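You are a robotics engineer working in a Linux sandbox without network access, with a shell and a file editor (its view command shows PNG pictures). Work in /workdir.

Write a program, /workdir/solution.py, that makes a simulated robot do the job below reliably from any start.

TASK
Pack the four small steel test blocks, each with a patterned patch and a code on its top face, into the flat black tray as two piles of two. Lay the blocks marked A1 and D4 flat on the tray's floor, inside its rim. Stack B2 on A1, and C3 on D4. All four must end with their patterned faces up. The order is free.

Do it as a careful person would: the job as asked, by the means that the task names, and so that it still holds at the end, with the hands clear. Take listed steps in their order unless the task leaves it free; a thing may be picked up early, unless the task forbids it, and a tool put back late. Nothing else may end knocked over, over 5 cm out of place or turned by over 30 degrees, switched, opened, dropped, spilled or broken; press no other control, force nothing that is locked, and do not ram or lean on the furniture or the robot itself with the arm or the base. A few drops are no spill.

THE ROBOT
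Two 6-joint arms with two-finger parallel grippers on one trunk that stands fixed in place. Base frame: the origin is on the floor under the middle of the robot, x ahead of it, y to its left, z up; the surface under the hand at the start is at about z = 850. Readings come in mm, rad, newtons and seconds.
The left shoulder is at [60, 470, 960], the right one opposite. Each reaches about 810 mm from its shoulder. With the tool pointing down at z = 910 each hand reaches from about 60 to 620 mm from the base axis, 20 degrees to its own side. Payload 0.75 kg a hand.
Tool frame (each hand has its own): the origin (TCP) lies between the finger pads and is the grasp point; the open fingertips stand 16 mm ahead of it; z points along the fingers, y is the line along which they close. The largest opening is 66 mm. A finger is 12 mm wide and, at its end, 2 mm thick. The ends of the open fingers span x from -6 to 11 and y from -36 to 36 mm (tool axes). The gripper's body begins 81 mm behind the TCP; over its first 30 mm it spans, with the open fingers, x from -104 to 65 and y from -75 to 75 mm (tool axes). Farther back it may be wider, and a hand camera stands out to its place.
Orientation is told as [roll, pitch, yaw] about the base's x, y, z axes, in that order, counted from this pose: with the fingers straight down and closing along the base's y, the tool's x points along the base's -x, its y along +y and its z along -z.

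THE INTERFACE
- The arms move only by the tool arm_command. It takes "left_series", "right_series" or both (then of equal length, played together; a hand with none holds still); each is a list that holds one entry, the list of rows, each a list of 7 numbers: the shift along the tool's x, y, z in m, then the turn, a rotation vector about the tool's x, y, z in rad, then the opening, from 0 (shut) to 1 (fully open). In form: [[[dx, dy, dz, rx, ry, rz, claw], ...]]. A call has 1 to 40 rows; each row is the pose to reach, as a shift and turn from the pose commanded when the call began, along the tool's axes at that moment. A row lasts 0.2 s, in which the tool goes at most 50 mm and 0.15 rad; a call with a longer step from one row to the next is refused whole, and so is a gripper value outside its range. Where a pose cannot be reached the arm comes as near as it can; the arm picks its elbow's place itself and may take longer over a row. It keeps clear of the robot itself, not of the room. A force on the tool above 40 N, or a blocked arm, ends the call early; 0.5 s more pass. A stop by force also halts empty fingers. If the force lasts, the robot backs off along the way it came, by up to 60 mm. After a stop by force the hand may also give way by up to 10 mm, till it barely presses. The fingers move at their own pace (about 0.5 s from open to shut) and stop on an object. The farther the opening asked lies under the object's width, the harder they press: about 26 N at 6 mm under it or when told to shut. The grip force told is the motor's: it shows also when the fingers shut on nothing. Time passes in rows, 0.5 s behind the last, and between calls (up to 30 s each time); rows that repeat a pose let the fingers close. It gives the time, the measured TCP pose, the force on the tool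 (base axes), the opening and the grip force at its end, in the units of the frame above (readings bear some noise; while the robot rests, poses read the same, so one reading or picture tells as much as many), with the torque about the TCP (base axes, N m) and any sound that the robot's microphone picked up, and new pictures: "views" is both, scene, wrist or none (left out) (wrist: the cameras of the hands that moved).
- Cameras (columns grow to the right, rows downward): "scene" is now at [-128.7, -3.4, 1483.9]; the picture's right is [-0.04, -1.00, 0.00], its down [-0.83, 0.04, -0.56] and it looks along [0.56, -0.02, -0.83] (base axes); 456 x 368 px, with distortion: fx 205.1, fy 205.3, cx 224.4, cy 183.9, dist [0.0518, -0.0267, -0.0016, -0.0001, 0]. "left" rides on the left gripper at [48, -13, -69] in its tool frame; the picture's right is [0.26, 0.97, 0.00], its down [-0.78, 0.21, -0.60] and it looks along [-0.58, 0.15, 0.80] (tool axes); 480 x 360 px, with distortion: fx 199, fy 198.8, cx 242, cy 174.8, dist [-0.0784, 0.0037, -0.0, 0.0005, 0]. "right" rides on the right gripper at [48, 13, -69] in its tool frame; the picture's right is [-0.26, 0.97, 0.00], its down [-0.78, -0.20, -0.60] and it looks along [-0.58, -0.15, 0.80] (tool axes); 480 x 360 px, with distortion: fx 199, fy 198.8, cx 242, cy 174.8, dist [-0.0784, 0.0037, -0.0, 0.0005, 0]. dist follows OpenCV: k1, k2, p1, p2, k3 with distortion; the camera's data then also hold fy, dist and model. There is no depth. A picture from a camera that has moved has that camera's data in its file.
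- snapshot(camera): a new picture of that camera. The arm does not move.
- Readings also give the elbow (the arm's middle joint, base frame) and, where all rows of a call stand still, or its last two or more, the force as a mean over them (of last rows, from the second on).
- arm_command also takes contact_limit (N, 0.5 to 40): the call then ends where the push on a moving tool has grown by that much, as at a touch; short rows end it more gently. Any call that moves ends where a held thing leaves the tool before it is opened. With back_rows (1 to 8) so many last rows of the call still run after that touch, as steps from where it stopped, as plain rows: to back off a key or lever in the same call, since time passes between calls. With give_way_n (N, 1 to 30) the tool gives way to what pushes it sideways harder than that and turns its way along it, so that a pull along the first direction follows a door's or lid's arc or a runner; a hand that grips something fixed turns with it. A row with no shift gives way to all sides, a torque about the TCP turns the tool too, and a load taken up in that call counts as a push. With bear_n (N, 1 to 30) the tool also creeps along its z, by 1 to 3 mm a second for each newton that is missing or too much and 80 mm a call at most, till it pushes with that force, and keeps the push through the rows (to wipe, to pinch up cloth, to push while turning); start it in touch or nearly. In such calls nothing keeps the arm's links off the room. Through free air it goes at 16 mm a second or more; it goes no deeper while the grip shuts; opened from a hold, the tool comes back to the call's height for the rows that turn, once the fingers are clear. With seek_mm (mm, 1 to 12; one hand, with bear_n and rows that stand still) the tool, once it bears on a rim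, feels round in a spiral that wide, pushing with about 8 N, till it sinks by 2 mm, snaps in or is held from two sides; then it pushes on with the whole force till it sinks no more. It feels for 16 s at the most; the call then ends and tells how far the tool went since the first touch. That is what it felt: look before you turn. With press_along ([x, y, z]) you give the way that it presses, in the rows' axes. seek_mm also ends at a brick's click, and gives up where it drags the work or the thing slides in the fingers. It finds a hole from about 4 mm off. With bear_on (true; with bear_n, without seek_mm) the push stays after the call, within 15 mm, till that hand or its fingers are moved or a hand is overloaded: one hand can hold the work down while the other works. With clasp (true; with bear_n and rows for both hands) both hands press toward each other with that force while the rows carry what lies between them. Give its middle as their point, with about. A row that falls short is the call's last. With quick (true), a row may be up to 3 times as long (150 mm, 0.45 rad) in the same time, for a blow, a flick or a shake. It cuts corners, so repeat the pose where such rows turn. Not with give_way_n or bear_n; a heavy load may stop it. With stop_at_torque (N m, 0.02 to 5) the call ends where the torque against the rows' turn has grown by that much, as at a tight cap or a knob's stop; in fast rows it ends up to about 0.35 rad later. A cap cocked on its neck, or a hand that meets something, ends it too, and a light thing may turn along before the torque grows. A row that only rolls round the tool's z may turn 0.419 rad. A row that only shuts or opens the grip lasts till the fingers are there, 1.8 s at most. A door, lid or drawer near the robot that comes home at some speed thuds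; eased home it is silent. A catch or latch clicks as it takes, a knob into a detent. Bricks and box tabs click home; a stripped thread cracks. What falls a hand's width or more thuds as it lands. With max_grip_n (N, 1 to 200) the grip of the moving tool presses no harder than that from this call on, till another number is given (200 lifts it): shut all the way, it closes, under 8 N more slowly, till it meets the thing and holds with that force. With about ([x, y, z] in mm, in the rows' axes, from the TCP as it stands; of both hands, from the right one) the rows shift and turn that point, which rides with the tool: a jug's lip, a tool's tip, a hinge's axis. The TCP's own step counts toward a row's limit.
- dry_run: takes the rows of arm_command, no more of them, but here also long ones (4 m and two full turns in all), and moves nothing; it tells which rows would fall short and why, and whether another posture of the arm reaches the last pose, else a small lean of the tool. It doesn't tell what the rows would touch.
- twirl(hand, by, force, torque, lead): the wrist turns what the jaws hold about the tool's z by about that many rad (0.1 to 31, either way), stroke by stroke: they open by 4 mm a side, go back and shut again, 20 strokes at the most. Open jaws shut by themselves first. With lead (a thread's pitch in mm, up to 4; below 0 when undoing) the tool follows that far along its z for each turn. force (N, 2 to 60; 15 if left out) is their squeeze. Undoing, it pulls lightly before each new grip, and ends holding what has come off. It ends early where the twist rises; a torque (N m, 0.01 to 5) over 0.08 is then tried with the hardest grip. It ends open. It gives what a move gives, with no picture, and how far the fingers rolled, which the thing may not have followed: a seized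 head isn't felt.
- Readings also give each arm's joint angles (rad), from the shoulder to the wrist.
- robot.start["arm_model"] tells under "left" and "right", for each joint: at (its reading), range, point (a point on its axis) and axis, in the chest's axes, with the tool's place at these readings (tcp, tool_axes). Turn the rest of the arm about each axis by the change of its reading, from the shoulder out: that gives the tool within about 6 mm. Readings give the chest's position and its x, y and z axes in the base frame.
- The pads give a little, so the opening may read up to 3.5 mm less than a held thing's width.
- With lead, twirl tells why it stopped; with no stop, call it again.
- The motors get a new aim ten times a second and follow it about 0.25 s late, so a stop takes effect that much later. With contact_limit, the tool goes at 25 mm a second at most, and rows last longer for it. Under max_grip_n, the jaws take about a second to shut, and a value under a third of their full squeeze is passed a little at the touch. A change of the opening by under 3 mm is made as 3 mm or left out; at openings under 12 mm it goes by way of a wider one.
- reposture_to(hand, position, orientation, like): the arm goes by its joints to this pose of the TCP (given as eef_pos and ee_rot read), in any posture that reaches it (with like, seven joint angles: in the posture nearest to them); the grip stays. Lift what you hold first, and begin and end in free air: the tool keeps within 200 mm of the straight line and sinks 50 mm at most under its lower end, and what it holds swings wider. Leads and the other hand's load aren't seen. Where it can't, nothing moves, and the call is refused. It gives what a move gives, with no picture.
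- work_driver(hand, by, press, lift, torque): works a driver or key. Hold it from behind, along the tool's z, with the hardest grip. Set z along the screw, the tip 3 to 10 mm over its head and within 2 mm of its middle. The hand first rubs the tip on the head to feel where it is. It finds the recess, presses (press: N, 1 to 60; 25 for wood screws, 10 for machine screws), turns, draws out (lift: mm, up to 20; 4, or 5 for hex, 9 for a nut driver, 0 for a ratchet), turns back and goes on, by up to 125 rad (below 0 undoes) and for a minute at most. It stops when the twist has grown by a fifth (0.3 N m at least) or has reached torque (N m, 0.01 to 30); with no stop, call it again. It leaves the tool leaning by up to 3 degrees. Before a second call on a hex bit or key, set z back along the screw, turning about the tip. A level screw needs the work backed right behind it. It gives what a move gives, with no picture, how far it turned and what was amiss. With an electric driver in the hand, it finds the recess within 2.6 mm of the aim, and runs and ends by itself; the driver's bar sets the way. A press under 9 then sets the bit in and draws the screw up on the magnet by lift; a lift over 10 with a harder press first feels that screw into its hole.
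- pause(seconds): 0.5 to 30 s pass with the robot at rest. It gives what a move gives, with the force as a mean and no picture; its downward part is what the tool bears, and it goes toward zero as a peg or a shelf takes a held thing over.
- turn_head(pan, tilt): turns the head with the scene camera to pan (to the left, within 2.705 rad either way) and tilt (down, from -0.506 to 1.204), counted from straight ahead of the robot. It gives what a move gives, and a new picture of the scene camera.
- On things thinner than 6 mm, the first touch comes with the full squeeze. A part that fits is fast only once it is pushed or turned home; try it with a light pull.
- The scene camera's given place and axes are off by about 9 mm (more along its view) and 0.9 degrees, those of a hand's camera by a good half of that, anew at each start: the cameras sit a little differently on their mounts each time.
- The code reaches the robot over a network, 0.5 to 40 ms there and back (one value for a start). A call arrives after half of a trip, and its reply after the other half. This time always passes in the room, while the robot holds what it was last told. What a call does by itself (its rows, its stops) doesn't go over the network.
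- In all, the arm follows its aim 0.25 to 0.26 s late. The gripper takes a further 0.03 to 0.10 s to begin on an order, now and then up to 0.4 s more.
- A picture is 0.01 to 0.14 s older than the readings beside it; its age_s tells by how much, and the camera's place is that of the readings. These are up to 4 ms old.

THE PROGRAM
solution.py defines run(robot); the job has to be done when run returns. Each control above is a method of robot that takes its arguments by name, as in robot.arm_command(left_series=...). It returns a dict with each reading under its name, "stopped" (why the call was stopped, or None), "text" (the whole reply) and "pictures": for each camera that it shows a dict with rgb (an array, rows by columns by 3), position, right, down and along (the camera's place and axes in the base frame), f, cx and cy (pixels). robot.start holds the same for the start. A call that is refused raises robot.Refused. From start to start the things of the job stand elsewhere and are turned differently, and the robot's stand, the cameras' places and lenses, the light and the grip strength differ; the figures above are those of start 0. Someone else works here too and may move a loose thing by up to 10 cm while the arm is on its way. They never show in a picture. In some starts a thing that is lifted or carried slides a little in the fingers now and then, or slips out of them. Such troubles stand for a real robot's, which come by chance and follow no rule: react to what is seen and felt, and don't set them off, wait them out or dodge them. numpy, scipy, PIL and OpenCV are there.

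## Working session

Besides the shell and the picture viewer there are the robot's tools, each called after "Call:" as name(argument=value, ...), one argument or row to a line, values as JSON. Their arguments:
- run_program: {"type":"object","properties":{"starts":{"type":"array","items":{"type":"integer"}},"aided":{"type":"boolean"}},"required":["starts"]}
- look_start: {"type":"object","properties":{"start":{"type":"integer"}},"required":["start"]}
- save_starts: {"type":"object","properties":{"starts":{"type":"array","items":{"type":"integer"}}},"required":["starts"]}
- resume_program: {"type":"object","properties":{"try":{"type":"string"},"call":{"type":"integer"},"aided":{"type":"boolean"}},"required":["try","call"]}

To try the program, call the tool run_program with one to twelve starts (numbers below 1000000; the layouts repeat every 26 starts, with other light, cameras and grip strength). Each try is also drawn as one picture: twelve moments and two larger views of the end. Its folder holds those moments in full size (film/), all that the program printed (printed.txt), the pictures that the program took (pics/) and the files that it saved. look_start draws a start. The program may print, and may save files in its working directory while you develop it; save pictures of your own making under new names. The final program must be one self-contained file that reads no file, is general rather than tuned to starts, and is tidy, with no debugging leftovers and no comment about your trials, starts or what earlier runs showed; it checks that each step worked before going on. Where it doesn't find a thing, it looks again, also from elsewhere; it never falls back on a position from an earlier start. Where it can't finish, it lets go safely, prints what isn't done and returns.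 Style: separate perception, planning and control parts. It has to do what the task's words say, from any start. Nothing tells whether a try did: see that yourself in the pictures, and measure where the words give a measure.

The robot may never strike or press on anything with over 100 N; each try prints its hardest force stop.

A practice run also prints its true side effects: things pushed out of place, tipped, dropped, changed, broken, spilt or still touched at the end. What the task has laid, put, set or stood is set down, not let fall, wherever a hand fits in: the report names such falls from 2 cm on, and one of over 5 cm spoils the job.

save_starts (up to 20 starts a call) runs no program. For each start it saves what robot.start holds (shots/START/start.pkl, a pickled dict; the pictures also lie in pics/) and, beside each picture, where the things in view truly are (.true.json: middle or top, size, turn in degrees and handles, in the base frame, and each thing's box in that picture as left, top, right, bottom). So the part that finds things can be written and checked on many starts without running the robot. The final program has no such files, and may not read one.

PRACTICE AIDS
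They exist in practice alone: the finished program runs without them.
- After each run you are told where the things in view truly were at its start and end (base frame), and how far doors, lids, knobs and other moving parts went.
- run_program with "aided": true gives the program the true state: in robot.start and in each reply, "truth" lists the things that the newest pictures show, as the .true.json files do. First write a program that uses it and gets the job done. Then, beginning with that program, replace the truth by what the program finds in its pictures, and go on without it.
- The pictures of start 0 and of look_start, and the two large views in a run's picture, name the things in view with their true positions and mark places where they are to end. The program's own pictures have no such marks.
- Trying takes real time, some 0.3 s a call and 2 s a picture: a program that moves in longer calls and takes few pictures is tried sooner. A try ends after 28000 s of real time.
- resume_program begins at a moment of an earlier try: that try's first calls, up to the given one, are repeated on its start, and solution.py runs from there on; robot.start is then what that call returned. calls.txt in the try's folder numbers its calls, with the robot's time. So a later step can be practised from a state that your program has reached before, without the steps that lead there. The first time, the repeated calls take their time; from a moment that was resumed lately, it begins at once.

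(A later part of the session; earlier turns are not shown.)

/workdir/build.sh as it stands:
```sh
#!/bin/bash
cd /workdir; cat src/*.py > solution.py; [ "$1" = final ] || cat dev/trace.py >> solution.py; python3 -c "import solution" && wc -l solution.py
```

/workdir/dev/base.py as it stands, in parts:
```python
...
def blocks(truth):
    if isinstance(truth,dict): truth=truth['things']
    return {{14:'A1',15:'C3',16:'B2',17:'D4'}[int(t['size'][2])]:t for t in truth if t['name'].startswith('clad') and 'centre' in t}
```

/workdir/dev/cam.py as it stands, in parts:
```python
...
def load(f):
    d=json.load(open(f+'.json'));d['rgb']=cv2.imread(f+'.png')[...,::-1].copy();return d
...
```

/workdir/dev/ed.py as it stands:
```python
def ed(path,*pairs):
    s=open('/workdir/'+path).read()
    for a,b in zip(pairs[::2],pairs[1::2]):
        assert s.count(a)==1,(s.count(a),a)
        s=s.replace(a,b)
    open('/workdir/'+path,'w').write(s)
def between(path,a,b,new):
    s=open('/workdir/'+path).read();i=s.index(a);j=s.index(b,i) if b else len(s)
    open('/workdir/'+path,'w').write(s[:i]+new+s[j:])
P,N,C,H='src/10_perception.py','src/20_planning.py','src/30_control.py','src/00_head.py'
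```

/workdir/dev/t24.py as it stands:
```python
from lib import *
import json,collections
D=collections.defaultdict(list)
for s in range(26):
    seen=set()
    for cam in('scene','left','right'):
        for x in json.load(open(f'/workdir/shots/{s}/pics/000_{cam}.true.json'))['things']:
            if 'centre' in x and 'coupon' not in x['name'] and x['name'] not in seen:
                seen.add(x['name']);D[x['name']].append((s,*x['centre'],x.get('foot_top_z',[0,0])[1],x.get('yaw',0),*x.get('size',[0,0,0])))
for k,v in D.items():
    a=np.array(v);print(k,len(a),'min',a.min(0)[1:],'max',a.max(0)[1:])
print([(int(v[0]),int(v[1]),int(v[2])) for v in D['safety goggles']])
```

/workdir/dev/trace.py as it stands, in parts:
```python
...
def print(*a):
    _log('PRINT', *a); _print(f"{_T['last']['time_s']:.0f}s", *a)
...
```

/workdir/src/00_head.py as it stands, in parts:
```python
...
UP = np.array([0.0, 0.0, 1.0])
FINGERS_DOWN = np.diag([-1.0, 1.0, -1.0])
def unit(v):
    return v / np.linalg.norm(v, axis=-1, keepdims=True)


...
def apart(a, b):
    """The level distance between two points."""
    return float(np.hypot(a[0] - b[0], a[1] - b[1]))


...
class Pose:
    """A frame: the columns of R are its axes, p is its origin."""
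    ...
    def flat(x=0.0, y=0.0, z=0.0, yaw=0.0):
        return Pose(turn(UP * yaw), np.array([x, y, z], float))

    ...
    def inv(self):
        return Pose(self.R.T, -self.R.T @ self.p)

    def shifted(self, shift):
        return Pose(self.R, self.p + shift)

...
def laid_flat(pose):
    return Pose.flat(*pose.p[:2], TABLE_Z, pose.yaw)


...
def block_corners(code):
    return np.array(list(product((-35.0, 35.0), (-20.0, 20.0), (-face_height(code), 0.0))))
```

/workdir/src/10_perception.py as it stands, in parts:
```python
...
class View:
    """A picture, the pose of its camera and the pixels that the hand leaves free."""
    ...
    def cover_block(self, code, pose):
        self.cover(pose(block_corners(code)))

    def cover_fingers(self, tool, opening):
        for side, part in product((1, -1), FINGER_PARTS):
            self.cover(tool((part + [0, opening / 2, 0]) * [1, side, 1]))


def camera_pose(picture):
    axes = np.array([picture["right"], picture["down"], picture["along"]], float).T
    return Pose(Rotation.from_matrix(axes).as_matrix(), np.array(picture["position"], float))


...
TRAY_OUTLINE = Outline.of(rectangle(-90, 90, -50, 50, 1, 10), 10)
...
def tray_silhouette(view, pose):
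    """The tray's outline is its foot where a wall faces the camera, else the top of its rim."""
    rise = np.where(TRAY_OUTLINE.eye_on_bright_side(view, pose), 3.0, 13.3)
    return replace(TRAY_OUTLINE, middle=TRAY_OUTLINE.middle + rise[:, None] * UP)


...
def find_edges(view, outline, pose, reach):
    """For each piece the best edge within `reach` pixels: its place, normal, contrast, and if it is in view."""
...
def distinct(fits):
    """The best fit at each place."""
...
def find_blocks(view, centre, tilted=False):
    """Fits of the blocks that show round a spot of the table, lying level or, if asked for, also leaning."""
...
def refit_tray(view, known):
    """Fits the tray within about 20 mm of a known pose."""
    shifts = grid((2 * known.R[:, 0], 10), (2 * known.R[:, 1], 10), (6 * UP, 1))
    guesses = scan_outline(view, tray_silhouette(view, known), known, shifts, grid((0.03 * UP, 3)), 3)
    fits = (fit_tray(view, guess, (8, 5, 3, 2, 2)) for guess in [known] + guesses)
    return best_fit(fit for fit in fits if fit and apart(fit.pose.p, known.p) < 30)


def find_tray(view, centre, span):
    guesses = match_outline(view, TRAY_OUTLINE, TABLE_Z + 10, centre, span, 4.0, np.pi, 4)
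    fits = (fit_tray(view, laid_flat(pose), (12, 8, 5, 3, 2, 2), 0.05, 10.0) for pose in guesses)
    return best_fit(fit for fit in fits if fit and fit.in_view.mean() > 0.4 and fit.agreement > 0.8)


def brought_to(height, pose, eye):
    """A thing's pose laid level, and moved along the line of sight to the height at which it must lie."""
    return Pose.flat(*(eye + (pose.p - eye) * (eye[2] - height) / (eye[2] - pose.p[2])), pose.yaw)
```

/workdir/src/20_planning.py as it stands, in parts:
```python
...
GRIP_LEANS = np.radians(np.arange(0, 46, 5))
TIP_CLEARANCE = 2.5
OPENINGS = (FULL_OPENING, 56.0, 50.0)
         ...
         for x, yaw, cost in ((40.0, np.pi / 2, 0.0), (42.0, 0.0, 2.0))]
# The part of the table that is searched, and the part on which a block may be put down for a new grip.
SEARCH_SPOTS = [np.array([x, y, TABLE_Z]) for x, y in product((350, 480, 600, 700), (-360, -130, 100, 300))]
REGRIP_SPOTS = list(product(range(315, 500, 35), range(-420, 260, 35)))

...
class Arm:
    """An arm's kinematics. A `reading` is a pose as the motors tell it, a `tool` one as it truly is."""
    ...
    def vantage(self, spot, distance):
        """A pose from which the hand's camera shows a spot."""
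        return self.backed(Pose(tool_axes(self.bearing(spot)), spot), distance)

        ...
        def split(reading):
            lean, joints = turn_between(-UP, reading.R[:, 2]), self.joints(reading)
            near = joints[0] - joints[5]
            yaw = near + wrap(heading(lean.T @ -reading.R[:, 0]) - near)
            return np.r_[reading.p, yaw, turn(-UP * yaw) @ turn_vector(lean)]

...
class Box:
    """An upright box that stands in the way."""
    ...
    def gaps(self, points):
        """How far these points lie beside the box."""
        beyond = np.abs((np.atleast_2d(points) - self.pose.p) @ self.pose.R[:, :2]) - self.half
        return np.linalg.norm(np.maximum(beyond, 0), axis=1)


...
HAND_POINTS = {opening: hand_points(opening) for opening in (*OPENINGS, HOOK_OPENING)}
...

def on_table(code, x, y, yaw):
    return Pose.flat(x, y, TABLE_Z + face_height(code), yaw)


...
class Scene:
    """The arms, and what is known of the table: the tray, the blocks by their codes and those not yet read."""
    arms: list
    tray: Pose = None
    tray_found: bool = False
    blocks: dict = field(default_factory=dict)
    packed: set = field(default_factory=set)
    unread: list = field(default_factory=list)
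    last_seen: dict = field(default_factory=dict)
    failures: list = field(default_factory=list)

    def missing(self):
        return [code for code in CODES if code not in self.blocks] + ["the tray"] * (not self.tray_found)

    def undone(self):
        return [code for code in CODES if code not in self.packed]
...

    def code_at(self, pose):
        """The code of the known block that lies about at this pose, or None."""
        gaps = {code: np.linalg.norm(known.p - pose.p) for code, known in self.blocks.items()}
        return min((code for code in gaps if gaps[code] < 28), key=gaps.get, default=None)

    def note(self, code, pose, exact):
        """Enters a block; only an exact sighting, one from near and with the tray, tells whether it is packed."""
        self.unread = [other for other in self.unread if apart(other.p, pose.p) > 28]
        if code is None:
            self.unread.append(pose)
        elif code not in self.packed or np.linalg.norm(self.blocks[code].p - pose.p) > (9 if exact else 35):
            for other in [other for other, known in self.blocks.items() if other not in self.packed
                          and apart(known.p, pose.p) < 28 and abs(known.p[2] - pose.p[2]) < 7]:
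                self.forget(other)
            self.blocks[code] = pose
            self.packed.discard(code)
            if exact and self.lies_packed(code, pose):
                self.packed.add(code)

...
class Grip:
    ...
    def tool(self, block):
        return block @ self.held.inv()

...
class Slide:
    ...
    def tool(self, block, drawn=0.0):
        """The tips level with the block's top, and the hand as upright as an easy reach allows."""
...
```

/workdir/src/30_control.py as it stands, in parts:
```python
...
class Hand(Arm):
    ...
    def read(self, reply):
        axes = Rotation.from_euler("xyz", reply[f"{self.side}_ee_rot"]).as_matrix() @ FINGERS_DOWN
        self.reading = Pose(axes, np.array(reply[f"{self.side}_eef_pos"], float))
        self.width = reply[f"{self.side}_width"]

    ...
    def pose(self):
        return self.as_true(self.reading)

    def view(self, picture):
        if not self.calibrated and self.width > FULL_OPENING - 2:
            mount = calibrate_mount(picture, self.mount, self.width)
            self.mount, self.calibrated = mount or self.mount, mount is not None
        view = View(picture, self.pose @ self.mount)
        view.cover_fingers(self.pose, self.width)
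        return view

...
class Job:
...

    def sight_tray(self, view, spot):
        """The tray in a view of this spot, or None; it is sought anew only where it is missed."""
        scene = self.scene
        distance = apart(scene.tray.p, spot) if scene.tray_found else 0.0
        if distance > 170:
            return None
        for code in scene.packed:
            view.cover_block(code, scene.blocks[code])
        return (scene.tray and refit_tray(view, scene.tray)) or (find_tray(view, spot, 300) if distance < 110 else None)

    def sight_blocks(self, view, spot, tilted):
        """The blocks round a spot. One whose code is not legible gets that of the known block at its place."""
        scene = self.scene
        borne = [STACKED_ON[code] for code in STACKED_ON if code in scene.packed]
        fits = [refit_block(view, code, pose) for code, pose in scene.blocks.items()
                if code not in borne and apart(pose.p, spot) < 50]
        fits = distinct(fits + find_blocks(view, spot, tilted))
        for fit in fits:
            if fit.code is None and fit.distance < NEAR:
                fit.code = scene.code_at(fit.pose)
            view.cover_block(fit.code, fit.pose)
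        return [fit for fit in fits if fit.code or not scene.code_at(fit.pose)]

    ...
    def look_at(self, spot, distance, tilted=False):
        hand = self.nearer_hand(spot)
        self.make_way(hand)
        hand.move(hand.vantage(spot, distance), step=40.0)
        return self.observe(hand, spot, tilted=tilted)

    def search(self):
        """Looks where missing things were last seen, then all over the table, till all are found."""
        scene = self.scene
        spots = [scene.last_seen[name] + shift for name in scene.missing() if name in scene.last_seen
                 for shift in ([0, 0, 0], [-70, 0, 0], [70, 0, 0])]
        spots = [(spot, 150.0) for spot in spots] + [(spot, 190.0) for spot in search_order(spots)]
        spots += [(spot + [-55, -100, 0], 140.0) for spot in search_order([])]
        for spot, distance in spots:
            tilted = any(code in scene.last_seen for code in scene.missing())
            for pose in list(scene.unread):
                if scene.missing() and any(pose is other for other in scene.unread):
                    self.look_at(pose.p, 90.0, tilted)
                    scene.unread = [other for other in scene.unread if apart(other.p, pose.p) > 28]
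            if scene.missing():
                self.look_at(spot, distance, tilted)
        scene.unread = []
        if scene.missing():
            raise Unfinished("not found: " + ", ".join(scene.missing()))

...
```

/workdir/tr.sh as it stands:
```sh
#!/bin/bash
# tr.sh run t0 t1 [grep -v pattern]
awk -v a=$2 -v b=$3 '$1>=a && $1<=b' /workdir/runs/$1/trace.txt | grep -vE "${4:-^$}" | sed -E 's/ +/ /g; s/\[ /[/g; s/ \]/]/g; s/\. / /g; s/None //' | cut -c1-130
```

View /workdir/view/a.png

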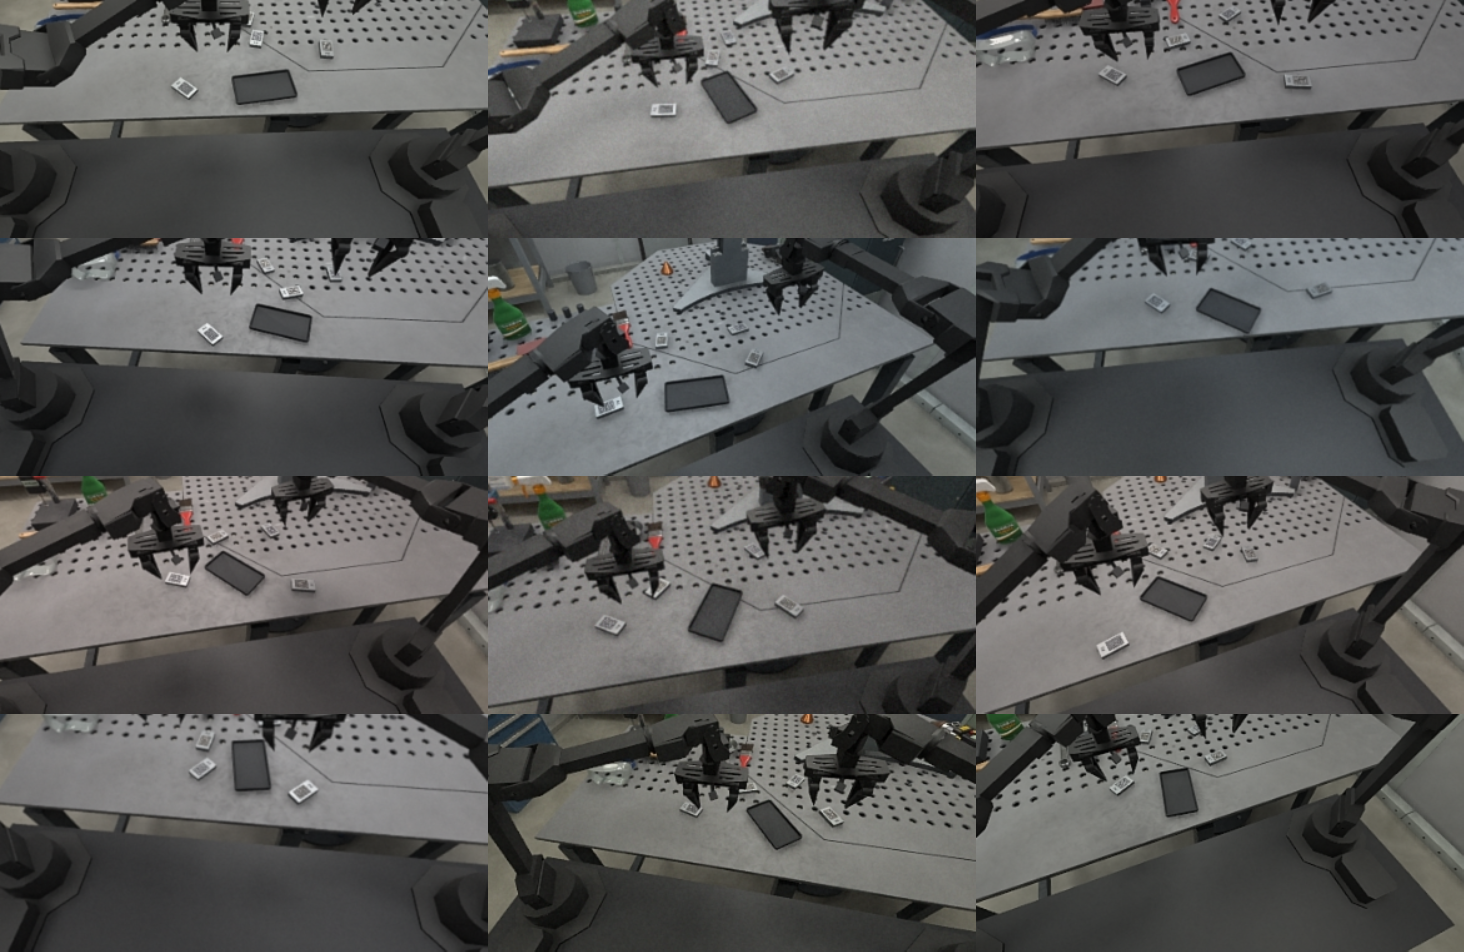

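```bash
cd /workdir && PYTHONPATH=dev python3 - <<'E'
from ed import *
ed(N,'TIP_CLEARANCE = 2.5','TIP_CLEARANCE = 4.0',
'''# The part of the table that is searched, and the part on which a block may be put down for a new grip.
''','''# The part of the table that is searched, and the part on which a block may be put down for a new grip.
WORK_AREA = np.array([[240.0, -540.0], [800.0, 340.0]])
''',
'''def on_table(code, x, y, yaw):''','''def in_work_area(point):
    return (WORK_AREA[0] < point[:2]).all() and (point[:2] < WORK_AREA[1]).all()


def on_table(code, x, y, yaw):''',
'''    """The arms, and what is known of the table: the tray, the blocks by their codes and those not yet read."""''',
'''    """The arms, and what is known of the table. A lead is a spot worth a look, with the distance to look from."""''',
'    unread: list = field','    leads: list = field',
'''    def code_at(self, pose):''','''    def drop_leads(self, spot):
        self.leads = [lead for lead in self.leads if apart(lead[0], spot) > 28]

    def code_at(self, pose):''',
'''        self.unread = [other for other in self.unread if apart(other.p, pose.p) > 28]
        if code is None:
            self.unread.append(pose)
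''','''        self.drop_leads(pose.p)
        if code is None:
            self.leads.append((pose.p, 90.0))
''')
ed(P,'''def brought_to(''','''def shows_whole_tray(fit):
    sides = np.bincount(TRAY_OUTLINE.edge[fit.matched], minlength=4)
    return sides.min() >= 3 and fit.in_view.mean() > 0.65 and fit.agreement > 0.9


def brought_to(''')
between(C,'    def sight_tray(','    def sight_blocks(','''    def sight_tray(self, view, spot):
        """The tray in a view of this spot, or None. At a new place it must show whole, else it is a mere lead."""
        scene = self.scene
        distance = apart(scene.tray.p, spot) if scene.tray_found else 0.0
        if distance > 170:
            return None
        for code in scene.packed:
            view.cover_block(code, scene.blocks[code])
        fit = (scene.tray and refit_tray(view, scene.tray)) or (distance < 110 and find_tray(view, spot, 300))
        if not fit or not in_work_area(fit.pose.p):
            return None
        if shows_whole_tray(fit) or (scene.tray and apart(scene.tray.p, fit.pose.p) < 120):
            return fit
        scene.leads.append((laid_flat(fit.pose).p + [60, 0, 0], 170.0))
        return None

''')
ed(C,'''        fits = distinct(fits + find_blocks(view, spot, tilted))
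''','''        fits = [fit for fit in distinct(fits + find_blocks(view, spot, tilted)) if in_work_area(fit.pose.p)]
''',
'''            for pose in list(scene.unread):
                if scene.missing() and any(pose is other for other in scene.unread):
                    self.look_at(pose.p, 90.0, tilted)
                    scene.unread = [other for other in scene.unread if apart(other.p, pose.p) > 28]
''','''            for lead in list(scene.leads):
                if scene.missing() and any(lead is other for other in scene.leads):
                    self.look_at(*lead, tilted)
                    scene.drop_leads(lead[0])
''','        scene.unread = []\n','        scene.leads = []\n')
E
cat dev/t16.py; cat > dev/t25.py <<'E'
from lib import *
S=pickle.load(open('/workdir/shots/1/start.pkl','rb'))
for shift,dist in((0,150),(40,150),(60,170),(80,170),(60,130),(80,130)):
  out=[]
  for x,y,yaw in product((320,400,500),(-260,-100,10),(0,.8,1.57,2.4)):
    side='left' if y>0 else 'right';p=S['pictures'][side];axes=Rotation.from_euler('xyz',S[f'{side}_ee_rot']).as_matrix()@FINGERS_DOWN;m=Pose(axes,np.array(S[f'{side}_eef_pos'],float)).inv()@camera_pose(p)
    a=Arm(side);t=Pose.flat(x,y,850,yaw);tool=a.vantage(t.p+shift*unit((t.p-a.shoulder)*[1,1,0]) if sys.argv[1]=='b' else t.p+[shift,0,0],dist)
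    v=View(p,tool@m);v.cover_fingers(tool,66.);O=tray_silhouette(v,t);iv=find_edges(v,O,t,2)[3];out.append((iv.mean(),np.bincount(O.edge[iv],minlength=4).min()))
  out=np.array(out);print(shift,dist,np.percentile(out[:,0],[0,25,50])*100,np.percentile(out[:,1],[0,25,50]))
E
cd dev; python3 t25.py x; python3 t25.py b
```

```text
import sys,pickle,glob,time;sys.path.insert(0,'dev');sys.path.insert(0,'.')
exec(open('src/00_head.py').read());exec(open('src/20_planning.py').read())
from kin0 import layout
def lean(g): return round(np.degrees(g.held.tilt))
for s in map(int,sys.argv[1:]):
    B,T=layout(s);sc=Scene([Arm('left'),Arm('right')],Pose.flat(*T['centre'][:2],TABLE_Z,np.radians(T['yaw'])));t0=time.time();o=''
    for k,b in B.items(): sc.blocks[k]=on_table(k,*b['centre'][:2],np.radians(b['yaw'])+np.pi)
    for step in range(14):
        if not sc.undone(): break
        m=plan_step(sc)
        if m is None: o+=' STUCK';break
        c=m.code;p=sc.blocks[c]
        if isinstance(m,Move):
            sp=m.grip.arm.joints(m.grip.tool(m.place))[5];sp0=m.grip.arm.joints(m.grip.tool(p))[5]
            o+=f" {c}{m.grip.arm.side[0].upper()}{lean(m.grip)}"+('*' if abs(sp)>1.7 or abs(sp0)>1.7 else '')+(('' if abs((sc.tray.inv()@m.place).R[0,0])<.5 else '=') if m.final else f'>({m.place.p[0]:.0f},{m.place.p[1]:.0f})')
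            sc.blocks[c]=m.place
            if m.final: assert sc.lies_packed(c,m.place);sc.packed.add(c)
        else:
            t=m.tool(p);o+=f" {c}{'hook' if m.hooked else 'press'}-{m.arm.side[0]}{np.degrees(t.tilt):.0f}/s{np.degrees(m.way-m.arm.bearing(p.p)):.0f}/{m.length:.0f}/span{m.arm.span(t):.0f}"
            sc.blocks[c]=Pose.flat(*(p.p-m.length*m.ahead),p.yaw+m.hooked*wrap(m.way-p.yaw,np.pi/2))
    print(s,o,f'{time.time()-t0:.0f}s')
0 150 [75.  81.2 84.4] [0.  1.8 4. ]
40 150 [58.3 64.1 66.7] [0. 0. 0.]
60 170 [56.2 58.3 60.4] [0. 0. 0.]
80 170 [47.9 50.  52.1] [0. 0. 0.]
60 130 [47.9 54.2 56.2] [0. 0. 0.]
80 130 [45.8 45.8 50. ] [0. 0. 0.]
0 150 [75.  81.2 84.4] [0.  1.8 4. ]
40 150 [62.5 64.6 66.7] [0. 0. 0.]
60 170 [56.2 56.2 58.3] [0. 0. 0.]
80 170 [47.9 49.5 50. ] [0. 0. 0.]
60 130 [52.1 54.2 56.2] [0. 0. 0.]
80 130 [45.8 47.9 47.9] [0. 0. 0.]
```

```bash
cd /workdir/dev && sed -i 's/^for shift,dist in.*/for shift,dist in((0,150),(0,190),(0,230),(-20,150),(-20,190),(-40,150),(-40,190),(-60,190),(-80,190),(-40,230)):/' t25.py && python3 t25.py x; python3 t25.py b
```

```text
0 150 [75.  81.2 84.4] [0.  1.8 4. ]
0 190 [79.2 83.3 89.6] [0.  2.8 6. ]
0 230 [81.2 89.1 92.7] [0.  4.  6.5]
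-20 150 [83.3 89.6 91.7] [1.  4.8 5.5]
-20 190 [ 95.8  97.9 100. ] [6. 7. 8.]
-40 150 [83.3 89.6 91.7] [2. 5. 7.]
-40 190 [ 93.8  99.5 100. ] [5. 8. 8.]
-60 190 [89.6 91.7 95.8] [3. 5. 8.]
-80 190 [85.4 87.5 89.6] [1. 4. 8.]
-40 230 [100. 100. 100.] [8. 8. 8.]
0 150 [75.  81.2 84.4] [0.  1.8 4. ]
0 190 [79.2 83.3 89.6] [0.  2.8 6. ]
0 230 [81.2 89.1 92.7] [0.  4.  6.5]
-20 150 [83.3 91.1 93.8] [3. 5. 6.]
-20 190 [91.7 93.8 97.9] [4.  6.  7.5]
-40 150 [83.3 87.5 89.6] [1.  4.8 6.5]
-40 190 [87.5 91.7 95.8] [2.  5.8 8. ]
-60 190 [85.4 89.6 92.7] [1.  4.8 8. ]
-80 190 [83.3 87.5 91.7] [0. 4. 8.]
-40 230 [ 93.8  95.8 100. ] [5.  6.8 8. ]
```

```bash
cd /workdir && PYTHONPATH=dev python3 - <<'E'
from ed import *
ed(C,'laid_flat(fit.pose).p + [60, 0, 0], 170.0','laid_flat(fit.pose).p - [30, 0, 0], 200.0')
s=open('dev/t16.py').read()
s=s.replace("for s in map(int,sys.argv[1:]):","""import json
def clutter(s):
    out={}
    for cam in('scene','left','right'):
        for x in json.load(open(f'/workdir/shots/{s}/pics/000_{cam}.true.json'))['things']:
            if 'foot_top_z' in x and 'coupon' not in x['name'] and 'tray' not in x['name']:
                out[x['name']]=Box(Pose.flat(*x['centre'][:2],850,np.radians(x['yaw'])),np.array(x['size'][:2])/2,x['foot_top_z'][1])
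    return out
def near(cl,pts,tag):
    o=''
    for k,b in cl.items():
        g=np.hypot(b.gaps(pts),np.maximum(pts[:,2]-b.top,0)).min()
        if g<25: o+=f' [{tag} {k.split()[-1]} {g:.0f}]'
    return o
for s in map(int,sys.argv[1:]):
    cl=clutter(s)""")
s=s.replace("            sc.blocks[c]=m.place\n","            o+=near(cl,m.grip.tool(p)(HAND_POINTS[66.]),'grip')+near(cl,m.grip.tool(m.place)(HAND_POINTS[66.]),'place')+near(cl,p(block_corners(c)),'block')\n            sc.blocks[c]=m.place\n")
s=s.replace("            sc.blocks[c]=Pose.flat(*(p.p-m.length","            o+=near(cl,np.vstack([m.tool(p,d).shifted(-UP*10)(HAND_POINTS[22.]) for d in np.arange(0,m.length,10)]),'slide')+near(cl,np.vstack([p.shifted(-d*m.ahead)(block_corners(c)) for d in np.arange(0,m.length,10)]),'slid')\n            sc.blocks[c]=Pose.flat(*(p.p-m.length")
open('dev/t16.py','w').write(s)
E
(python3 dev/t16.py $(seq 0 12) > /tmp/a.txt & python3 dev/t16.py $(seq 13 25) > /tmp/b.txt; wait); cat /tmp/a.txt /tmp/b.txt
```

```text
0  D4R0 A1R25 C3R10 B2hook-r49/s0/170/span560 B2R0 8s
1  D4R0 A1R25 C3R0 B2hook-r55/s0/170/span560 B2R0 7s
2  D4R0 A1R30 C3R45* B2hook-r55/s45/170/span562 B2R10 4s
3  D4R0 A1R5 C3R5 B2R20 1s
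4  D4R0 A1L0>(315,70) A1R15 B2L35*>(315,70) [grip clamp 23] B2R15 C3hook-r38/s0/150/span560 C3R0 25s
5  D4R0 A1L25 C3R20 B2L45 0s
6  D4R0 A1R15 C3R5 B2R30 1s
7  D4R0 A1L25 C3R5 B2L25 0s
8  D4R0 A1R25 C3R0 B2R40* 1s
9  D4R0 A1R15 B2L35 C3R40* 1s
10  D4R0 A1L25* C3R20* B2R35* 1s
11  D4R0 A1R30* B2L45 [grip clamp 13] C3hook-r25/s0/110/span562 C3R0 11s
12  D4R0 A1R25* C3R10 B2hook-r48/s30/170/span559 B2R0 5s
13  D4R0 A1L25 C3R35* B2R40* 0s
14  D4R0 A1L0>(315,70) A1R15 C3R15 B2L15>(315,70) B2R15 19s
15  D4R0 A1L10>(315,0) A1R10 C3R0 B2R45* 12s
16  D4R0 A1R15 C3R0 B2R25* 0s
17  D4R10 A1R40 C3R10 B2hook-r55/s-15/30/span570 B2R35 18s
18  A1L10 D4R30* B2L15 C3hook-r53/s0/170/span558 C3R30* 6s
19  D4R0 A1R30* B2R35* C3press-r48/s0/70/span560 C3R30* 3s
20  D4R0 A1L25* B2L35 C3hook-r41/s0/160/span561 C3R0 8s
21  D4R0 A1R40* C3R35 B2R35 13s
22  D4R0 A1L15>(350,0) A1R10 C3hook-r24/s0/100/span557 C3R0 B2press-r46/s0/70/span562 B2hook-r37/s0/120/span561 B2R0 30s
23  D4R0 A1L10>(315,0) A1R10 C3R30 B2L25>(315,-35) B2R10 16s
24  D4R0 A1R15 C3R5 B2press-r48/s0/70/span559 B2R25 3s
25  D4R0 A1L35 C3R25 B2hook-l26/s0/110/span560 [slide clamp 8] [slid clamp 15] B2L35* 16s
```

```bash
cd /workdir && ./build.sh
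```

```text
1604 solution.py
```

Call:
run_program(
  starts=[1,2,4,11,17,19],
  aided=true,
)

```text
start 1: the program ran to its end; ended at 194 s after 120 calls; force stops 0; side effects: none; picture: runs/014_start1/film.png
truly, at the start (base frame, mm): clad test coupon middle [396.0, 10.0, 857.0], turned 120.0 degrees; nozzle tray top [372.0, -262.0, 853.0], turned -8.0 degrees; clad test coupon middle [303.0, -429.0, 858.0], turned 51.0 degrees; clad test coupon middle [677.0, -164.0, 858.0], turned 151.0 degrees; clad test coupon middle [612.0, -441.0, 857.0], turned -106.0 degrees; safety goggles middle [560.0, 420.0, 887.0], turned -80.0 degrees; nozzle tray middle [372.0, -262.0, 857.0], turned -6.0 degrees; wire brush middle [670.0, 350.0, 870.0], turned -87.0 degrees; gauge lifting lever middle [758.0, 368.0, 1031.0], turned to 60.0 degrees (shut 0.0, open 60.0); gauge plunger middle [776.0, 410.0, 960.0], slid to 35.1 (shut 0.0, open 40.0); thickness gauge middle [800.0, 410.0, 960.0], turned -90.0 degrees
truly, at the end (base frame, mm): clad test coupon middle [335.0, -256.0, 861.0], turned 85.0 degrees; nozzle tray top [372.0, -262.0, 853.0], turned -8.0 degrees; clad test coupon middle [413.0, -266.0, 862.0], turned 84.0 degrees; clad test coupon middle [334.0, -253.0, 876.0], turned -95.0 degrees; clad test coupon middle [413.0, -262.0, 878.0], turned -96.0 degrees; safety goggles middle [560.0, 420.0, 887.0], turned -80.0 degrees; nozzle tray middle [372.0, -262.0, 857.0], turned -6.0 degrees; wire brush middle [670.0, 350.0, 870.0], turned -87.0 degrees
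truly, parts that move: gauge lifting lever turns from 0 (shut) to 60 (open) degrees: 60 at the start, 60 to 60 on the way, 60 at the end; gauge plunger slides from 0 (shut) to 40 (open) mm: 35.1 at the start, 35.1 to 35.1 on the way, 35.1 at the end
190s Done: B2 lies on A1 and C3 on D4, in the tray.

start 2: the program ran to its end; ended at 183 s after 104 calls; force stops 6, the hardest at 40 N; side effects: none; picture: runs/014_start2/film.png
truly, at the start (base frame, mm): clad test coupon middle [389.0, 79.0, 857.0], turned -96.0 degrees; nozzle tray top [419.0, -108.0, 853.0], turned 18.0 degrees; clad test coupon middle [479.0, -289.0, 858.0], turned 115.0 degrees; clad test coupon middle [585.0, -84.0, 858.0], turned -16.0 degrees; clad test coupon middle [687.0, -152.0, 857.0], turned 9.0 degrees; nozzle tray middle [419.0, -108.0, 857.0], turned 20.0 degrees; black strap clamp middle [656.0, 110.0, 871.0], turned -86.0 degrees; dusting brush middle [728.0, 18.0, 858.0], turned 0.0 degrees; 22 mm spanner middle [735.0, 198.0, 856.0], turned 0.0 degrees
truly, at the end (base frame, mm): clad test coupon middle [454.0, -89.0, 861.0], turned -71.0 degrees; nozzle tray top [419.0, -108.0, 853.0], turned 18.0 degrees; clad test coupon middle [383.0, -119.0, 862.0], turned -70.0 degrees; clad test coupon middle [585.0, -84.0, 858.0], turned -16.0 degrees; clad test coupon middle [682.0, -155.0, 857.0], turned 9.0 degrees; safety goggles middle [560.0, 520.0, 887.0], turned -80.0 degrees; wire brush middle [670.0, 450.0, 870.0], turned -87.0 degrees; nozzle tray middle [419.0, -108.0, 857.0], turned 20.0 degrees
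60s A1 lies otherwise than planned for
100s C3 is not where it was seen
118s C3 is not where it was seen
133s C3 is not where it was seen
145s B2 lies otherwise than planned for
160s stopped in row 2 (right hand): the force on the tool passed its limit at 40 N (the readings are from after the stop); the commanded pose is now the measured one
161s stopped in row 3 (right hand): the force on the tool passed its limit at 40 N (the readings are from after the stop); the commanded pose is now the measured one
162s stopped in row 3 (right hand): the force on the tool passed its limit at 40 N (the readings are from after the stop); the commanded pose is now the measured one
165s stopped in row 3 (right hand): the force on the tool passed its limit at 40 N (the readings are from after the stop); the commanded pose is now the measured one
169s stopped in row 3 (right hand): the force on the tool passed its limit at 40 N (the readings are from after the stop); the commanded pose is now the measured one
172s stopped in row 3 (right hand): the force on the tool passed its limit at 40 N (the readings are from after the stop); the commanded pose is now the measured one
172s Not done: B2, C3 not seen packed (no place found for C3).

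start 4: the program ran to its end; ended at 603 s after 321 calls; force stops 1, the hardest at 40 N; side effects: none; picture: runs/014_start4/film.png
truly, at the start (base frame, mm): clad test coupon middle [411.0, 206.0, 857.0], turned -128.0 degrees; nozzle tray top [388.0, -74.0, 853.0], turned -76.0 degrees; clad test coupon middle [328.0, -312.0, 858.0], turned -99.0 degrees; clad test coupon middle [528.0, 13.0, 858.0], turned 106.0 degrees; clad test coupon middle [637.0, -170.0, 857.0], turned 127.0 degrees; nozzle tray middle [388.0, -74.0, 857.0], turned -74.0 degrees; black strap clamp middle [656.0, 110.0, 871.0], turned -86.0 degrees; dusting brush middle [728.0, 18.0, 858.0], turned 0.0 degrees; 22 mm spanner middle [735.0, 198.0, 856.0], turned 0.0 degrees
truly, at the end (base frame, mm): clad test coupon middle [378.0, -34.0, 861.0], turned -164.0 degrees; nozzle tray top [388.0, -74.0, 853.0], turned -76.0 degrees; clad test coupon middle [405.0, -111.0, 862.0], turned -164.0 degrees; clad test coupon middle [380.0, -35.0, 876.0], turned 16.0 degrees; clad test coupon middle [406.0, -113.0, 878.0], turned -164.0 degrees; safety goggles middle [560.0, 520.0, 887.0], turned -80.0 degrees; wire brush middle [670.0, 450.0, 870.0], turned -87.0 degrees; nozzle tray middle [388.0, -74.0, 857.0], turned -74.0 degrees
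truly, parts that move: gauge lifting lever turns from 0 (shut) to 60 (open) degrees: 60 at the start, 60 to 60 on the way, 60 at the end
171s a block slipped from the left hand
263s the goal of B2 is not free or beyond reach
283s D4 lies otherwise than planned for
361s a block slipped from the right hand
396s D4 lies otherwise than planned for
403s the fingers have no room beside C3
414s C3 lies otherwise than planned for
420s B2 lies otherwise than planned for
429s the fingers have no room beside C3
441s D4 lies otherwise than planned for
454s the fingers have no room beside C3
476s stopped in row 5 (right hand): the force on the tool passed its limit at 40 N (the readings are from after the stop); the commanded pose is now the measured one
535s a block slipped from the right hand
546s D4 lies otherwise than planned for
596s Done: B2 lies on A1 and C3 on D4, in the tray.

start 11: the program ran to its end; ended at 174 s after 96 calls; force stops 6, the hardest at 40 N; side effects: none; picture: runs/014_start11/film.png
truly, at the start (base frame, mm): clad test coupon middle [390.0, 56.0, 857.0], turned 9.0 degrees; nozzle tray top [381.0, -153.0, 853.0], turned -155.0 degrees; clad test coupon middle [451.0, -368.0, 858.0], turned -46.0 degrees; clad test coupon middle [529.0, 85.0, 858.0], turned 93.0 degrees; clad test coupon middle [592.0, -188.0, 857.0], turned 102.0 degrees; nozzle tray middle [381.0, -153.0, 857.0], turned -153.0 degrees; black strap clamp middle [656.0, 110.0, 871.0], turned -86.0 degrees; dusting brush middle [728.0, 18.0, 858.0], turned 0.0 degrees
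truly, at the end (base frame, mm): clad test coupon middle [377.0, -149.0, 861.0], turned -62.0 degrees; nozzle tray top [381.0, -153.0, 853.0], turned -155.0 degrees; clad test coupon middle [344.0, -173.0, 862.0], turned 118.0 degrees; clad test coupon middle [415.0, -126.0, 862.0], turned 118.0 degrees; clad test coupon middle [592.0, -188.0, 857.0], turned 102.0 degrees; safety goggles middle [560.0, 520.0, 887.0], turned -80.0 degrees; nozzle tray middle [381.0, -153.0, 857.0], turned -153.0 degrees; wire brush middle [670.0, 450.0, 870.0], turned -87.0 degrees
80s A1 lies otherwise than planned for
143s stopped in row 3 (left hand): the force on the tool passed its limit at 40 N (the readings are from after the stop); the commanded pose is now the measured one
151s stopped in row 1 (left hand): the force on the tool passed its limit at 40 N (the readings are from after the stop); the commanded pose is now the measured one
154s stopped in row 2 (left hand): the force on the tool passed its limit at 40 N (the readings are from after the stop); the commanded pose is now the measured one
157s stopped in row 3 (left hand): the force on the tool passed its limit at 40 N (the readings are from after the stop); the commanded pose is now the measured one
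160s stopped in row 3 (left hand): the force on the tool passed its limit at 40 N (the readings are from after the stop); the commanded pose is now the measured one
163s stopped in row 3 (left hand): the force on the tool passed its limit at 40 N (the readings are from after the stop); the commanded pose is now the measured one
163s Not done: B2, C3 not seen packed (no place found for B2).

start 17: the program ran to its end; ended at 281 s after 152 calls; force stops 0; side effects: none; picture: runs/014_start17/film.png
truly, at the start (base frame, mm): clad test coupon middle [427.0, 96.0, 857.0], turned -150.0 degrees; nozzle tray top [448.0, -79.0, 853.0], turned 131.0 degrees; clad test coupon middle [427.0, -242.0, 858.0], turned -142.0 degrees; clad test coupon middle [612.0, -52.0, 858.0], turned -15.0 degrees; clad test coupon middle [571.0, -316.0, 857.0], turned -4.0 degrees; safety goggles middle [560.0, 520.0, 887.0], turned -80.0 degrees; nozzle tray middle [448.0, -79.0, 857.0], turned 133.0 degrees; wire brush middle [670.0, 450.0, 870.0], turned -87.0 degrees; gauge lifting lever middle [758.0, 468.0, 1031.0], turned to 60.0 degrees (shut 0.0, open 60.0); gauge plunger middle [776.0, 510.0, 960.0], slid to 35.1 (shut 0.0, open 40.0)
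truly, at the end (base frame, mm): clad test coupon middle [416.0, -55.0, 861.0], turned -137.0 degrees; nozzle tray top [448.0, -79.0, 853.0], turned 131.0 degrees; clad test coupon middle [478.0, -106.0, 862.0], turned -137.0 degrees; clad test coupon middle [580.0, -70.0, 858.0], turned -22.0 degrees; clad test coupon middle [481.0, -106.0, 878.0], turned 43.0 degrees; safety goggles middle [560.0, 520.0, 887.0], turned -80.0 degrees; wire brush middle [670.0, 450.0, 870.0], turned -87.0 degrees
truly, parts that move: gauge lifting lever turns from 0 (shut) to 60 (open) degrees: 60 at the start, 60 to 60 on the way, 60 at the end; gauge plunger slides from 0 (shut) to 40 (open) mm: 35.1 at the start, 35.1 to 35.1 on the way, 35.1 at the end
189s B2 lies otherwise than planned for
220s B2 lies otherwise than planned for
229s B2 lies otherwise than planned for
274s Not done: B2 not seen packed (no way found to take the next block).

start 19: the program ran to its end; ended at 132 s after 74 calls; force stops 6, the hardest at 40 N; side effects: none; picture: runs/014_start19/film.png
truly, at the start (base frame, mm): clad test coupon middle [419.0, 39.0, 857.0], turned -168.0 degrees; nozzle tray top [404.0, -188.0, 853.0], turned 29.0 degrees; clad test coupon middle [462.0, -343.0, 858.0], turned -152.0 degrees; clad test coupon middle [594.0, -59.0, 858.0], turned -152.0 degrees; clad test coupon middle [723.0, -214.0, 857.0], turned -139.0 degrees; nozzle tray middle [404.0, -188.0, 857.0], turned 31.0 degrees; black strap clamp middle [706.0, 60.0, 871.0], turned -86.0 degrees
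truly, at the end (base frame, mm): clad test coupon middle [439.0, -168.0, 861.0], turned -59.0 degrees; nozzle tray top [403.0, -189.0, 853.0], turned 29.0 degrees; clad test coupon middle [371.0, -207.0, 862.0], turned -59.0 degrees; clad test coupon middle [589.0, -63.0, 858.0], turned -153.0 degrees; clad test coupon middle [723.0, -214.0, 857.0], turned -139.0 degrees; safety goggles middle [610.0, 470.0, 887.0], turned -80.0 degrees; nozzle tray middle [403.0, -189.0, 857.0], turned 31.0 degrees
105s stopped in row 2 (right hand): the force on the tool passed its limit at 40 N (the readings are from after the stop); the commanded pose is now the measured one
107s stopped in row 3 (right hand): the force on the tool passed its limit at 40 N (the readings are from after the stop); the commanded pose is now the measured one
108s stopped in row 3 (right hand): the force on the tool passed its limit at 40 N (the readings are from after the stop); the commanded pose is now the measured one
112s stopped in row 3 (right hand): the force on the tool passed its limit at 40 N (the readings are from after the stop); the commanded pose is now the measured one
116s stopped in row 4 (right hand): the force on the tool passed its limit at 40 N (the readings are from after the stop); the commanded pose is now the measured one
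120s stopped in row 4 (right hand): the force on the tool passed its limit at 40 N (the readings are from after the stop); the commanded pose is now the measured one
120s Not done: B2, C3 not seen packed (no place found for B2).
```

```bash
cd /workdir && ./tr.sh 014_start19 88 122 "level|crept"; echo; ./tr.sh 014_start2 148 166 "level|crept"; echo;  ./tr.sh 014_start11 120 165 "level|crept"
```

```text
 93.7 move r [546.1 -86.1 946.1] err [-1.5 -1 -3.9] [-0.1 0.7 0.2] span 528 F 20 Fz -2
 94.4 look 16 r [545.1 -87 942.4] 
 94.4 block B2 [596.9 -61 858.] y28.5 t0.2 view 1.00 agr 0.98 r ([594.0, -59.0, 858.0], -152.0, 0)
 97.6 move r [578.5 -70.7 896.9] err [1.5 -1.4 -0.5] [-0.4 0.1 0.3] span 552 F 21 Fz 1
 98.3 look 17 r [581.9 -72.2 897.] 
 98.3 block B2 [596.5 -61.3 866.3] y28.4 t0.2 view 1.00 agr 0.90 r ([594.0, -59.0, 858.0], -152.0, 0)
 101.1 move r [588.2 -65.9 880.6] err [-0.8 -0.9 -2.1] [-0.2 0.5 -0.2] span 559 F 24 Fz 1
 101.8 move r [593.3 -63.2 872.4] err [-0.5 -0.6 -1.4] [-0.1 0.3 0.1] span 563 F 25 Fz 5
 103.2 taken [594.1 -63.2 871.1] 39.7 23.4 ([595.0, -60.0, 858.0], -152.0, 0)
 103.2 LINEUP B2 [437.1 -166.5 881.4] y121.8 t0.0
 104.5 move r L [594.1 -63.2 904.4] err [-1.6 -0.4 -18.] [-1 1.6 0.] span 570 F 25 Fz -16
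 105.4 move r L [477.4 -146.1 907.1] err [112.5 80.1 -29.2] [-2.8 0.5 -92.6] span 567 F 20 Fz -6
 105.4 PRINT stopped in row 2 (right hand): the force on the tool passed its limit at 40 N (the readings are from after the stop);
 105.4 LINEUP B2 [437.1 -166.5 881.4] y-58.2 t0.0
 106.6 move r L [589.6 -66.2 904.4] err [-1.1 2.3 -25.4] [-1.1 1.8 0.1] span 566 F 9 Fz -3
 106.6 PRINT stopped in row 3 (right hand): the force on the tool passed its limit at 40 N (the readings are from after the stop);
 106.6 LINEUP B2 [437.1 -166.5 881.4] y121.8 t0.0
 107.7 move r L [588.2 -64.1 904.4] err [-1 -0.1 -28.6] [-1.3 2 -0.] span 565 F 11 Fz -3
 107.7 PRINT stopped in row 3 (right hand): the force on the tool passed its limit at 40 N (the readings are from after the stop);
 111.9 move r L [586.9 -64.4 904.4] err [-1.5 -1.4 -30.8] [-1.4 1.7 -0.2] span 562 F 9 Fz -3
 111.9 PRINT stopped in row 3 (right hand): the force on the tool passed its limit at 40 N (the readings are from after the stop);
 115.9 move r L [585.2 -66 904.4] err [-1.5 -1.1 -32.2] [-1.5 2.1 0.1] span 561 F 8 Fz -2
 115.9 PRINT stopped in row 4 (right hand): the force on the tool passed its limit at 40 N (the readings are from after the stop);
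 120.4 move r L [583.4 -67.3 904.4] err [-0.7 0.6 -29.9] [-1.3 1.7 -0.2] span 560 F 11 Fz -4
 120.4 PRINT stopped in row 4 (right hand): the force on the tool passed its limit at 40 N (the readings are from after the stop);
 120.4 PRINT Not done: B2, C3 not seen packed (no place found for B2).

 148.5 look 26 r [616.9 -160.3 938.] 
 148.5 block C3 [686.2 -144.6 872.8] y-168.9 t1.8 view 1.00 agr 0.83 r ([687.0, -152.0, 857.0], 9.0, 0)
 151.1 move r [657.9 -150.4 892.9] err [-0.3 -0.6 1.8] [0.1 0.3 0.1] span 544 F 22 Fz 2
 151.8 look 27 r [658.4 -150.7 894.5] 
 151.8 block C3 [692.7 -145 861.3] y-168.8 t1.5 view 1.00 agr 0.81 ([687.0, -152.0, 857.0], 9.0, 0)
 153.9 move r [679.5 -148 878.7] err [-1 0.6 -0.] [0.2 0.1 0.1] span 557 F 24 Fz 4
 154.8 move r [686.4 -146.7 871.7] err [0.8 2.1 4.] [0.4 -0.3 0.1] span 565 F 30 Fz 6
 155.5 move r [686.4 -146.7 871.7] err [0.9 2 3.6] [-0 -0.4 0.1] span 565 F 11 Fz 8
 156.2 move r [686.4 -146.7 871.7] err [0.7 2.1 3.5] [0.1 -0.7 0.6] span 563 F 22 Fz 8
 157.7 taken [689.8 -152.2 874.8] 39.9 22.5 ([688.0, -156.0, 858.0], 8.0, 0)
 157.7 LINEUP C3 [385.1 -113.5 882.6] y-70.5 t0.0
 158.8 move r L [689.9 -152.2 903.7] err [0.5 -0 -11.3] [0 1.2 -0.2] span 569 F 20 Fz -16
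 159.7 move r L [429.4 -103.9 908.6] err [257.9 -49.9 -20.6] [-2 1 -97.4] span 567 F 28 Fz -2
 159.7 PRINT stopped in row 2 (right hand): the force on the tool passed its limit at 40 N (the readings are from after the stop);
 159.7 LINEUP C3 [385.1 -113.5 882.6] y109.5 t0.0
 160.9 move r L [687 -153.9 903.7] err [-1.5 0.8 -20.] [-0.9 1.7 -0.4] span 565 F 26 Fz -4
 160.9 PRINT stopped in row 3 (right hand): the force on the tool passed its limit at 40 N (the readings are from after the stop);
 160.9 LINEUP C3 [385.1 -113.5 882.6] y-70.5 t0.0
 162.1 move r L [685.3 -153.2 903.7] err [-0.3 0.5 -21.3] [-0.9 1.6 0.2] span 565 F 8 Fz -2
 162.1 PRINT stopped in row 3 (right hand): the force on the tool passed its limit at 40 N (the readings are from after the stop);
 165.4 move r L [684.8 -152.8 903.7] err [-0.6 -0.1 -21.7] [-0.8 1.5 0.1] span 563 F 18 Fz -2
 165.4 PRINT stopped in row 3 (right hand): the force on the tool passed its limit at 40 N (the readings are from after the stop);

 120.1 look 18 l [381.1 -54.4 956.3] 
 120.1 block A1 [413.2 -128.6 865.2] y115.7 t0.4 view 1.00 agr 1.00 r ([412.0, -130.0, 861.0], -63.0, 0)
 120.1 block D4 [344 -168.7 868.5] y-64.1 t0.5 view 1.00 agr 1.00 r ([345.0, -172.0, 862.0], 117.0, 0)
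 120.1 tray [380.8 -150.1 849.4] y26.1 t0.2 view 0.79 agr 1.00 ([381.0, -153.0, 857.0], -153.0, 0)
 120.1 PLACED A1 True off [5.1 1.5 0.3] y-0.3 t0.5 ([412.0, -130.0, 861.0], -63.0, 0)
 120.1 TAKE B2 left lean 40 [531.4 87.2 864.5] y-89.4 t0.0
 124.9 move l [530.7 149.8 941.] err [0.9 -0.7 -3.6] [0.1 0.1 -0.2] span 528 F 20 Fz -0
 125.7 look 19 l [532.1 149.4 937.3] 
 125.7 block B2 [528 83.8 868.7] y-89.6 t1.5 view 1.00 agr 0.96 r ([529.0, 85.0, 858.0], 93.0, 0)
 128.4 move l [527.5 109.6 895.1] err [0.2 -0.7 -2.5] [-0 0.2 -0.2] span 530 F 18 Fz 2
 129.2 look 20 l [528.4 107.7 893.2] 
 129.2 block B2 [529.3 85.1 865.1] y-89.3 t0.3 view 1.00 agr 0.88 r ([529.0, 85.0, 858.0], 93.0, 0)
 131.6 move l [529.1 96.4 879.8] err [1 -0.4 -0.2] [-0.1 0.2 -0.] span 535 F 22 Fz 2
 132.3 move l [529.2 90 872.1] err [2.1 -1 2.] [-0.2 -0.4 -0.] span 537 F 21 Fz 2
 133.1 move l [529.2 90 872.1] err [2.1 -0.5 0.9] [-0.1 -0.5 0.] span 536 F 20 Fz -3
 133.8 move l [529.2 90 872.1] err [-1.5 0.3 -2.1] [0.2 0.4 0.1] span 535 F 25 Fz -5
 135.2 taken [526.7 90.9 870.8] 39.6 33.1 ([526.0, 85.0, 858.0], 93.0, 0)
 135.2 LINEUP B2 [413.5 -128.7 881.8] y-64.3 t0.0
 136.4 move l L [526.6 90.9 904.1] err [0.7 -0.1 2.2] [0.2 -0.5 -0.4] span 538 F 12 Fz -12
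 139.1 move l L [451.9 -104.9 906.7] err [0.1 0.2 4.8] [-0.1 -0.4 -0.2] span 578 F 34 Fz -5
 139.8 look 21 l [452.2 -105.2 910.6] 
 139.8 held [-1.5 0.2 -1.3] [-0.3 0.1 0.2]
 139.8 refit A1 [414 -125.9 861.9] y115.5 t1.1 view 0.67 agr 1.00 ([412.0, -130.0, 861.0], -63.0, 0)
 139.8 SET B2 final [413.7 -126.7 881.8] y-64.5 t0.0 tool [411.4 -122.1 887.5]
 142.8 move l L [411.4 -122.1 907.5] err [23.8 13.9 -12.4] [0.6 0.8 0.3] span 573 F 20 Fz -5
 142.8 PRINT stopped in row 3 (left hand): the force on the tool passed its limit at 40 N (the readings are from after the stop); 
 142.8 LINEUP B2 [413.7 -126.7 881.8] y-64.5 t0.0
 143.9 move l L [435.1 -108.1 904.8] err [1.1 0 -9.1] [0.4 0.6 0.5] span 573 F 39 Fz -14
 145.2 move l L [452 -102.8 904.8] err [-3.1 -3.5 -17.9] [0.6 1.2 -0.] span 579 F 30 Fz 5
 145.9 look 22 l [449.2 -106.5 887.] 
 145.9 held [-0.1 -0 -0.1] [0.1 -1 -0.]
 145.9 refit A1 A1 [417.3 -128.8 866.] y116.0 t0.5 view 0.44 agr 1.00 ([416.0, -131.0, 861.0], -63.0, 0)
 145.9 SET B2 final [417.2 -128.7 881.8] y-64.0 t0.0 tool [414.9 -124.3 887.5]
 148.7 move l L [414.9 -124.3 907.5] err [6.3 6.2 -20.4] [1.3 1.2 0.9] span 577 F 34 Fz -2
 149.8 move l L [414.9 -124.3 907.5] err [-3.9 0.1 -18.3] [1.8 0.4 -0.7] span 577 F 14 Fz -11
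 150.9 move l L [414.9 -124.3 907.5] err [3.8 4 -17.2] [1 1.1 0.5] span 577 F 13 Fz -0
 150.9 PRINT stopped in row 1 (left hand): the force on the tool passed its limit at 40 N (the readings are from after the stop); 
 154.0 move l L [418.6 -120.2 904.8] err [-2.5 0.4 -19.8] [1.4 1.1 0.] span 575 F 12 Fz -3
 154.0 PRINT stopped in row 2 (left hand): the force on the tool passed its limit at 40 N (the readings are from after the stop); 
 157.0 move l L [416 -119.7 904.8] err [-0.4 0.7 -19.7] [1.5 1 -0.2] span 574 F 8 Fz -2
 157.0 PRINT stopped in row 3 (left hand): the force on the tool passed its limit at 40 N (the readings are from after the stop); 
 159.9 move l L [415.5 -118.9 904.8] err [0 -0 -19.4] [1.6 0.4 -0.2] span 574 F 11 Fz 1
 159.9 PRINT stopped in row 3 (left hand): the force on the tool passed its limit at 40 N (the readings are from after the stop); 
 162.8 move l L [415.5 -118.7 904.8] err [-0.2 0.1 -19.5] [1.5 0.5 -0.] span 573 F 9 Fz 1
 162.8 PRINT stopped in row 3 (left hand): the force on the tool passed its limit at 40 N (the readings are from after the stop); 
 162.8 PRINT Not done: B2, C3 not seen packed (no place found for B2).
```

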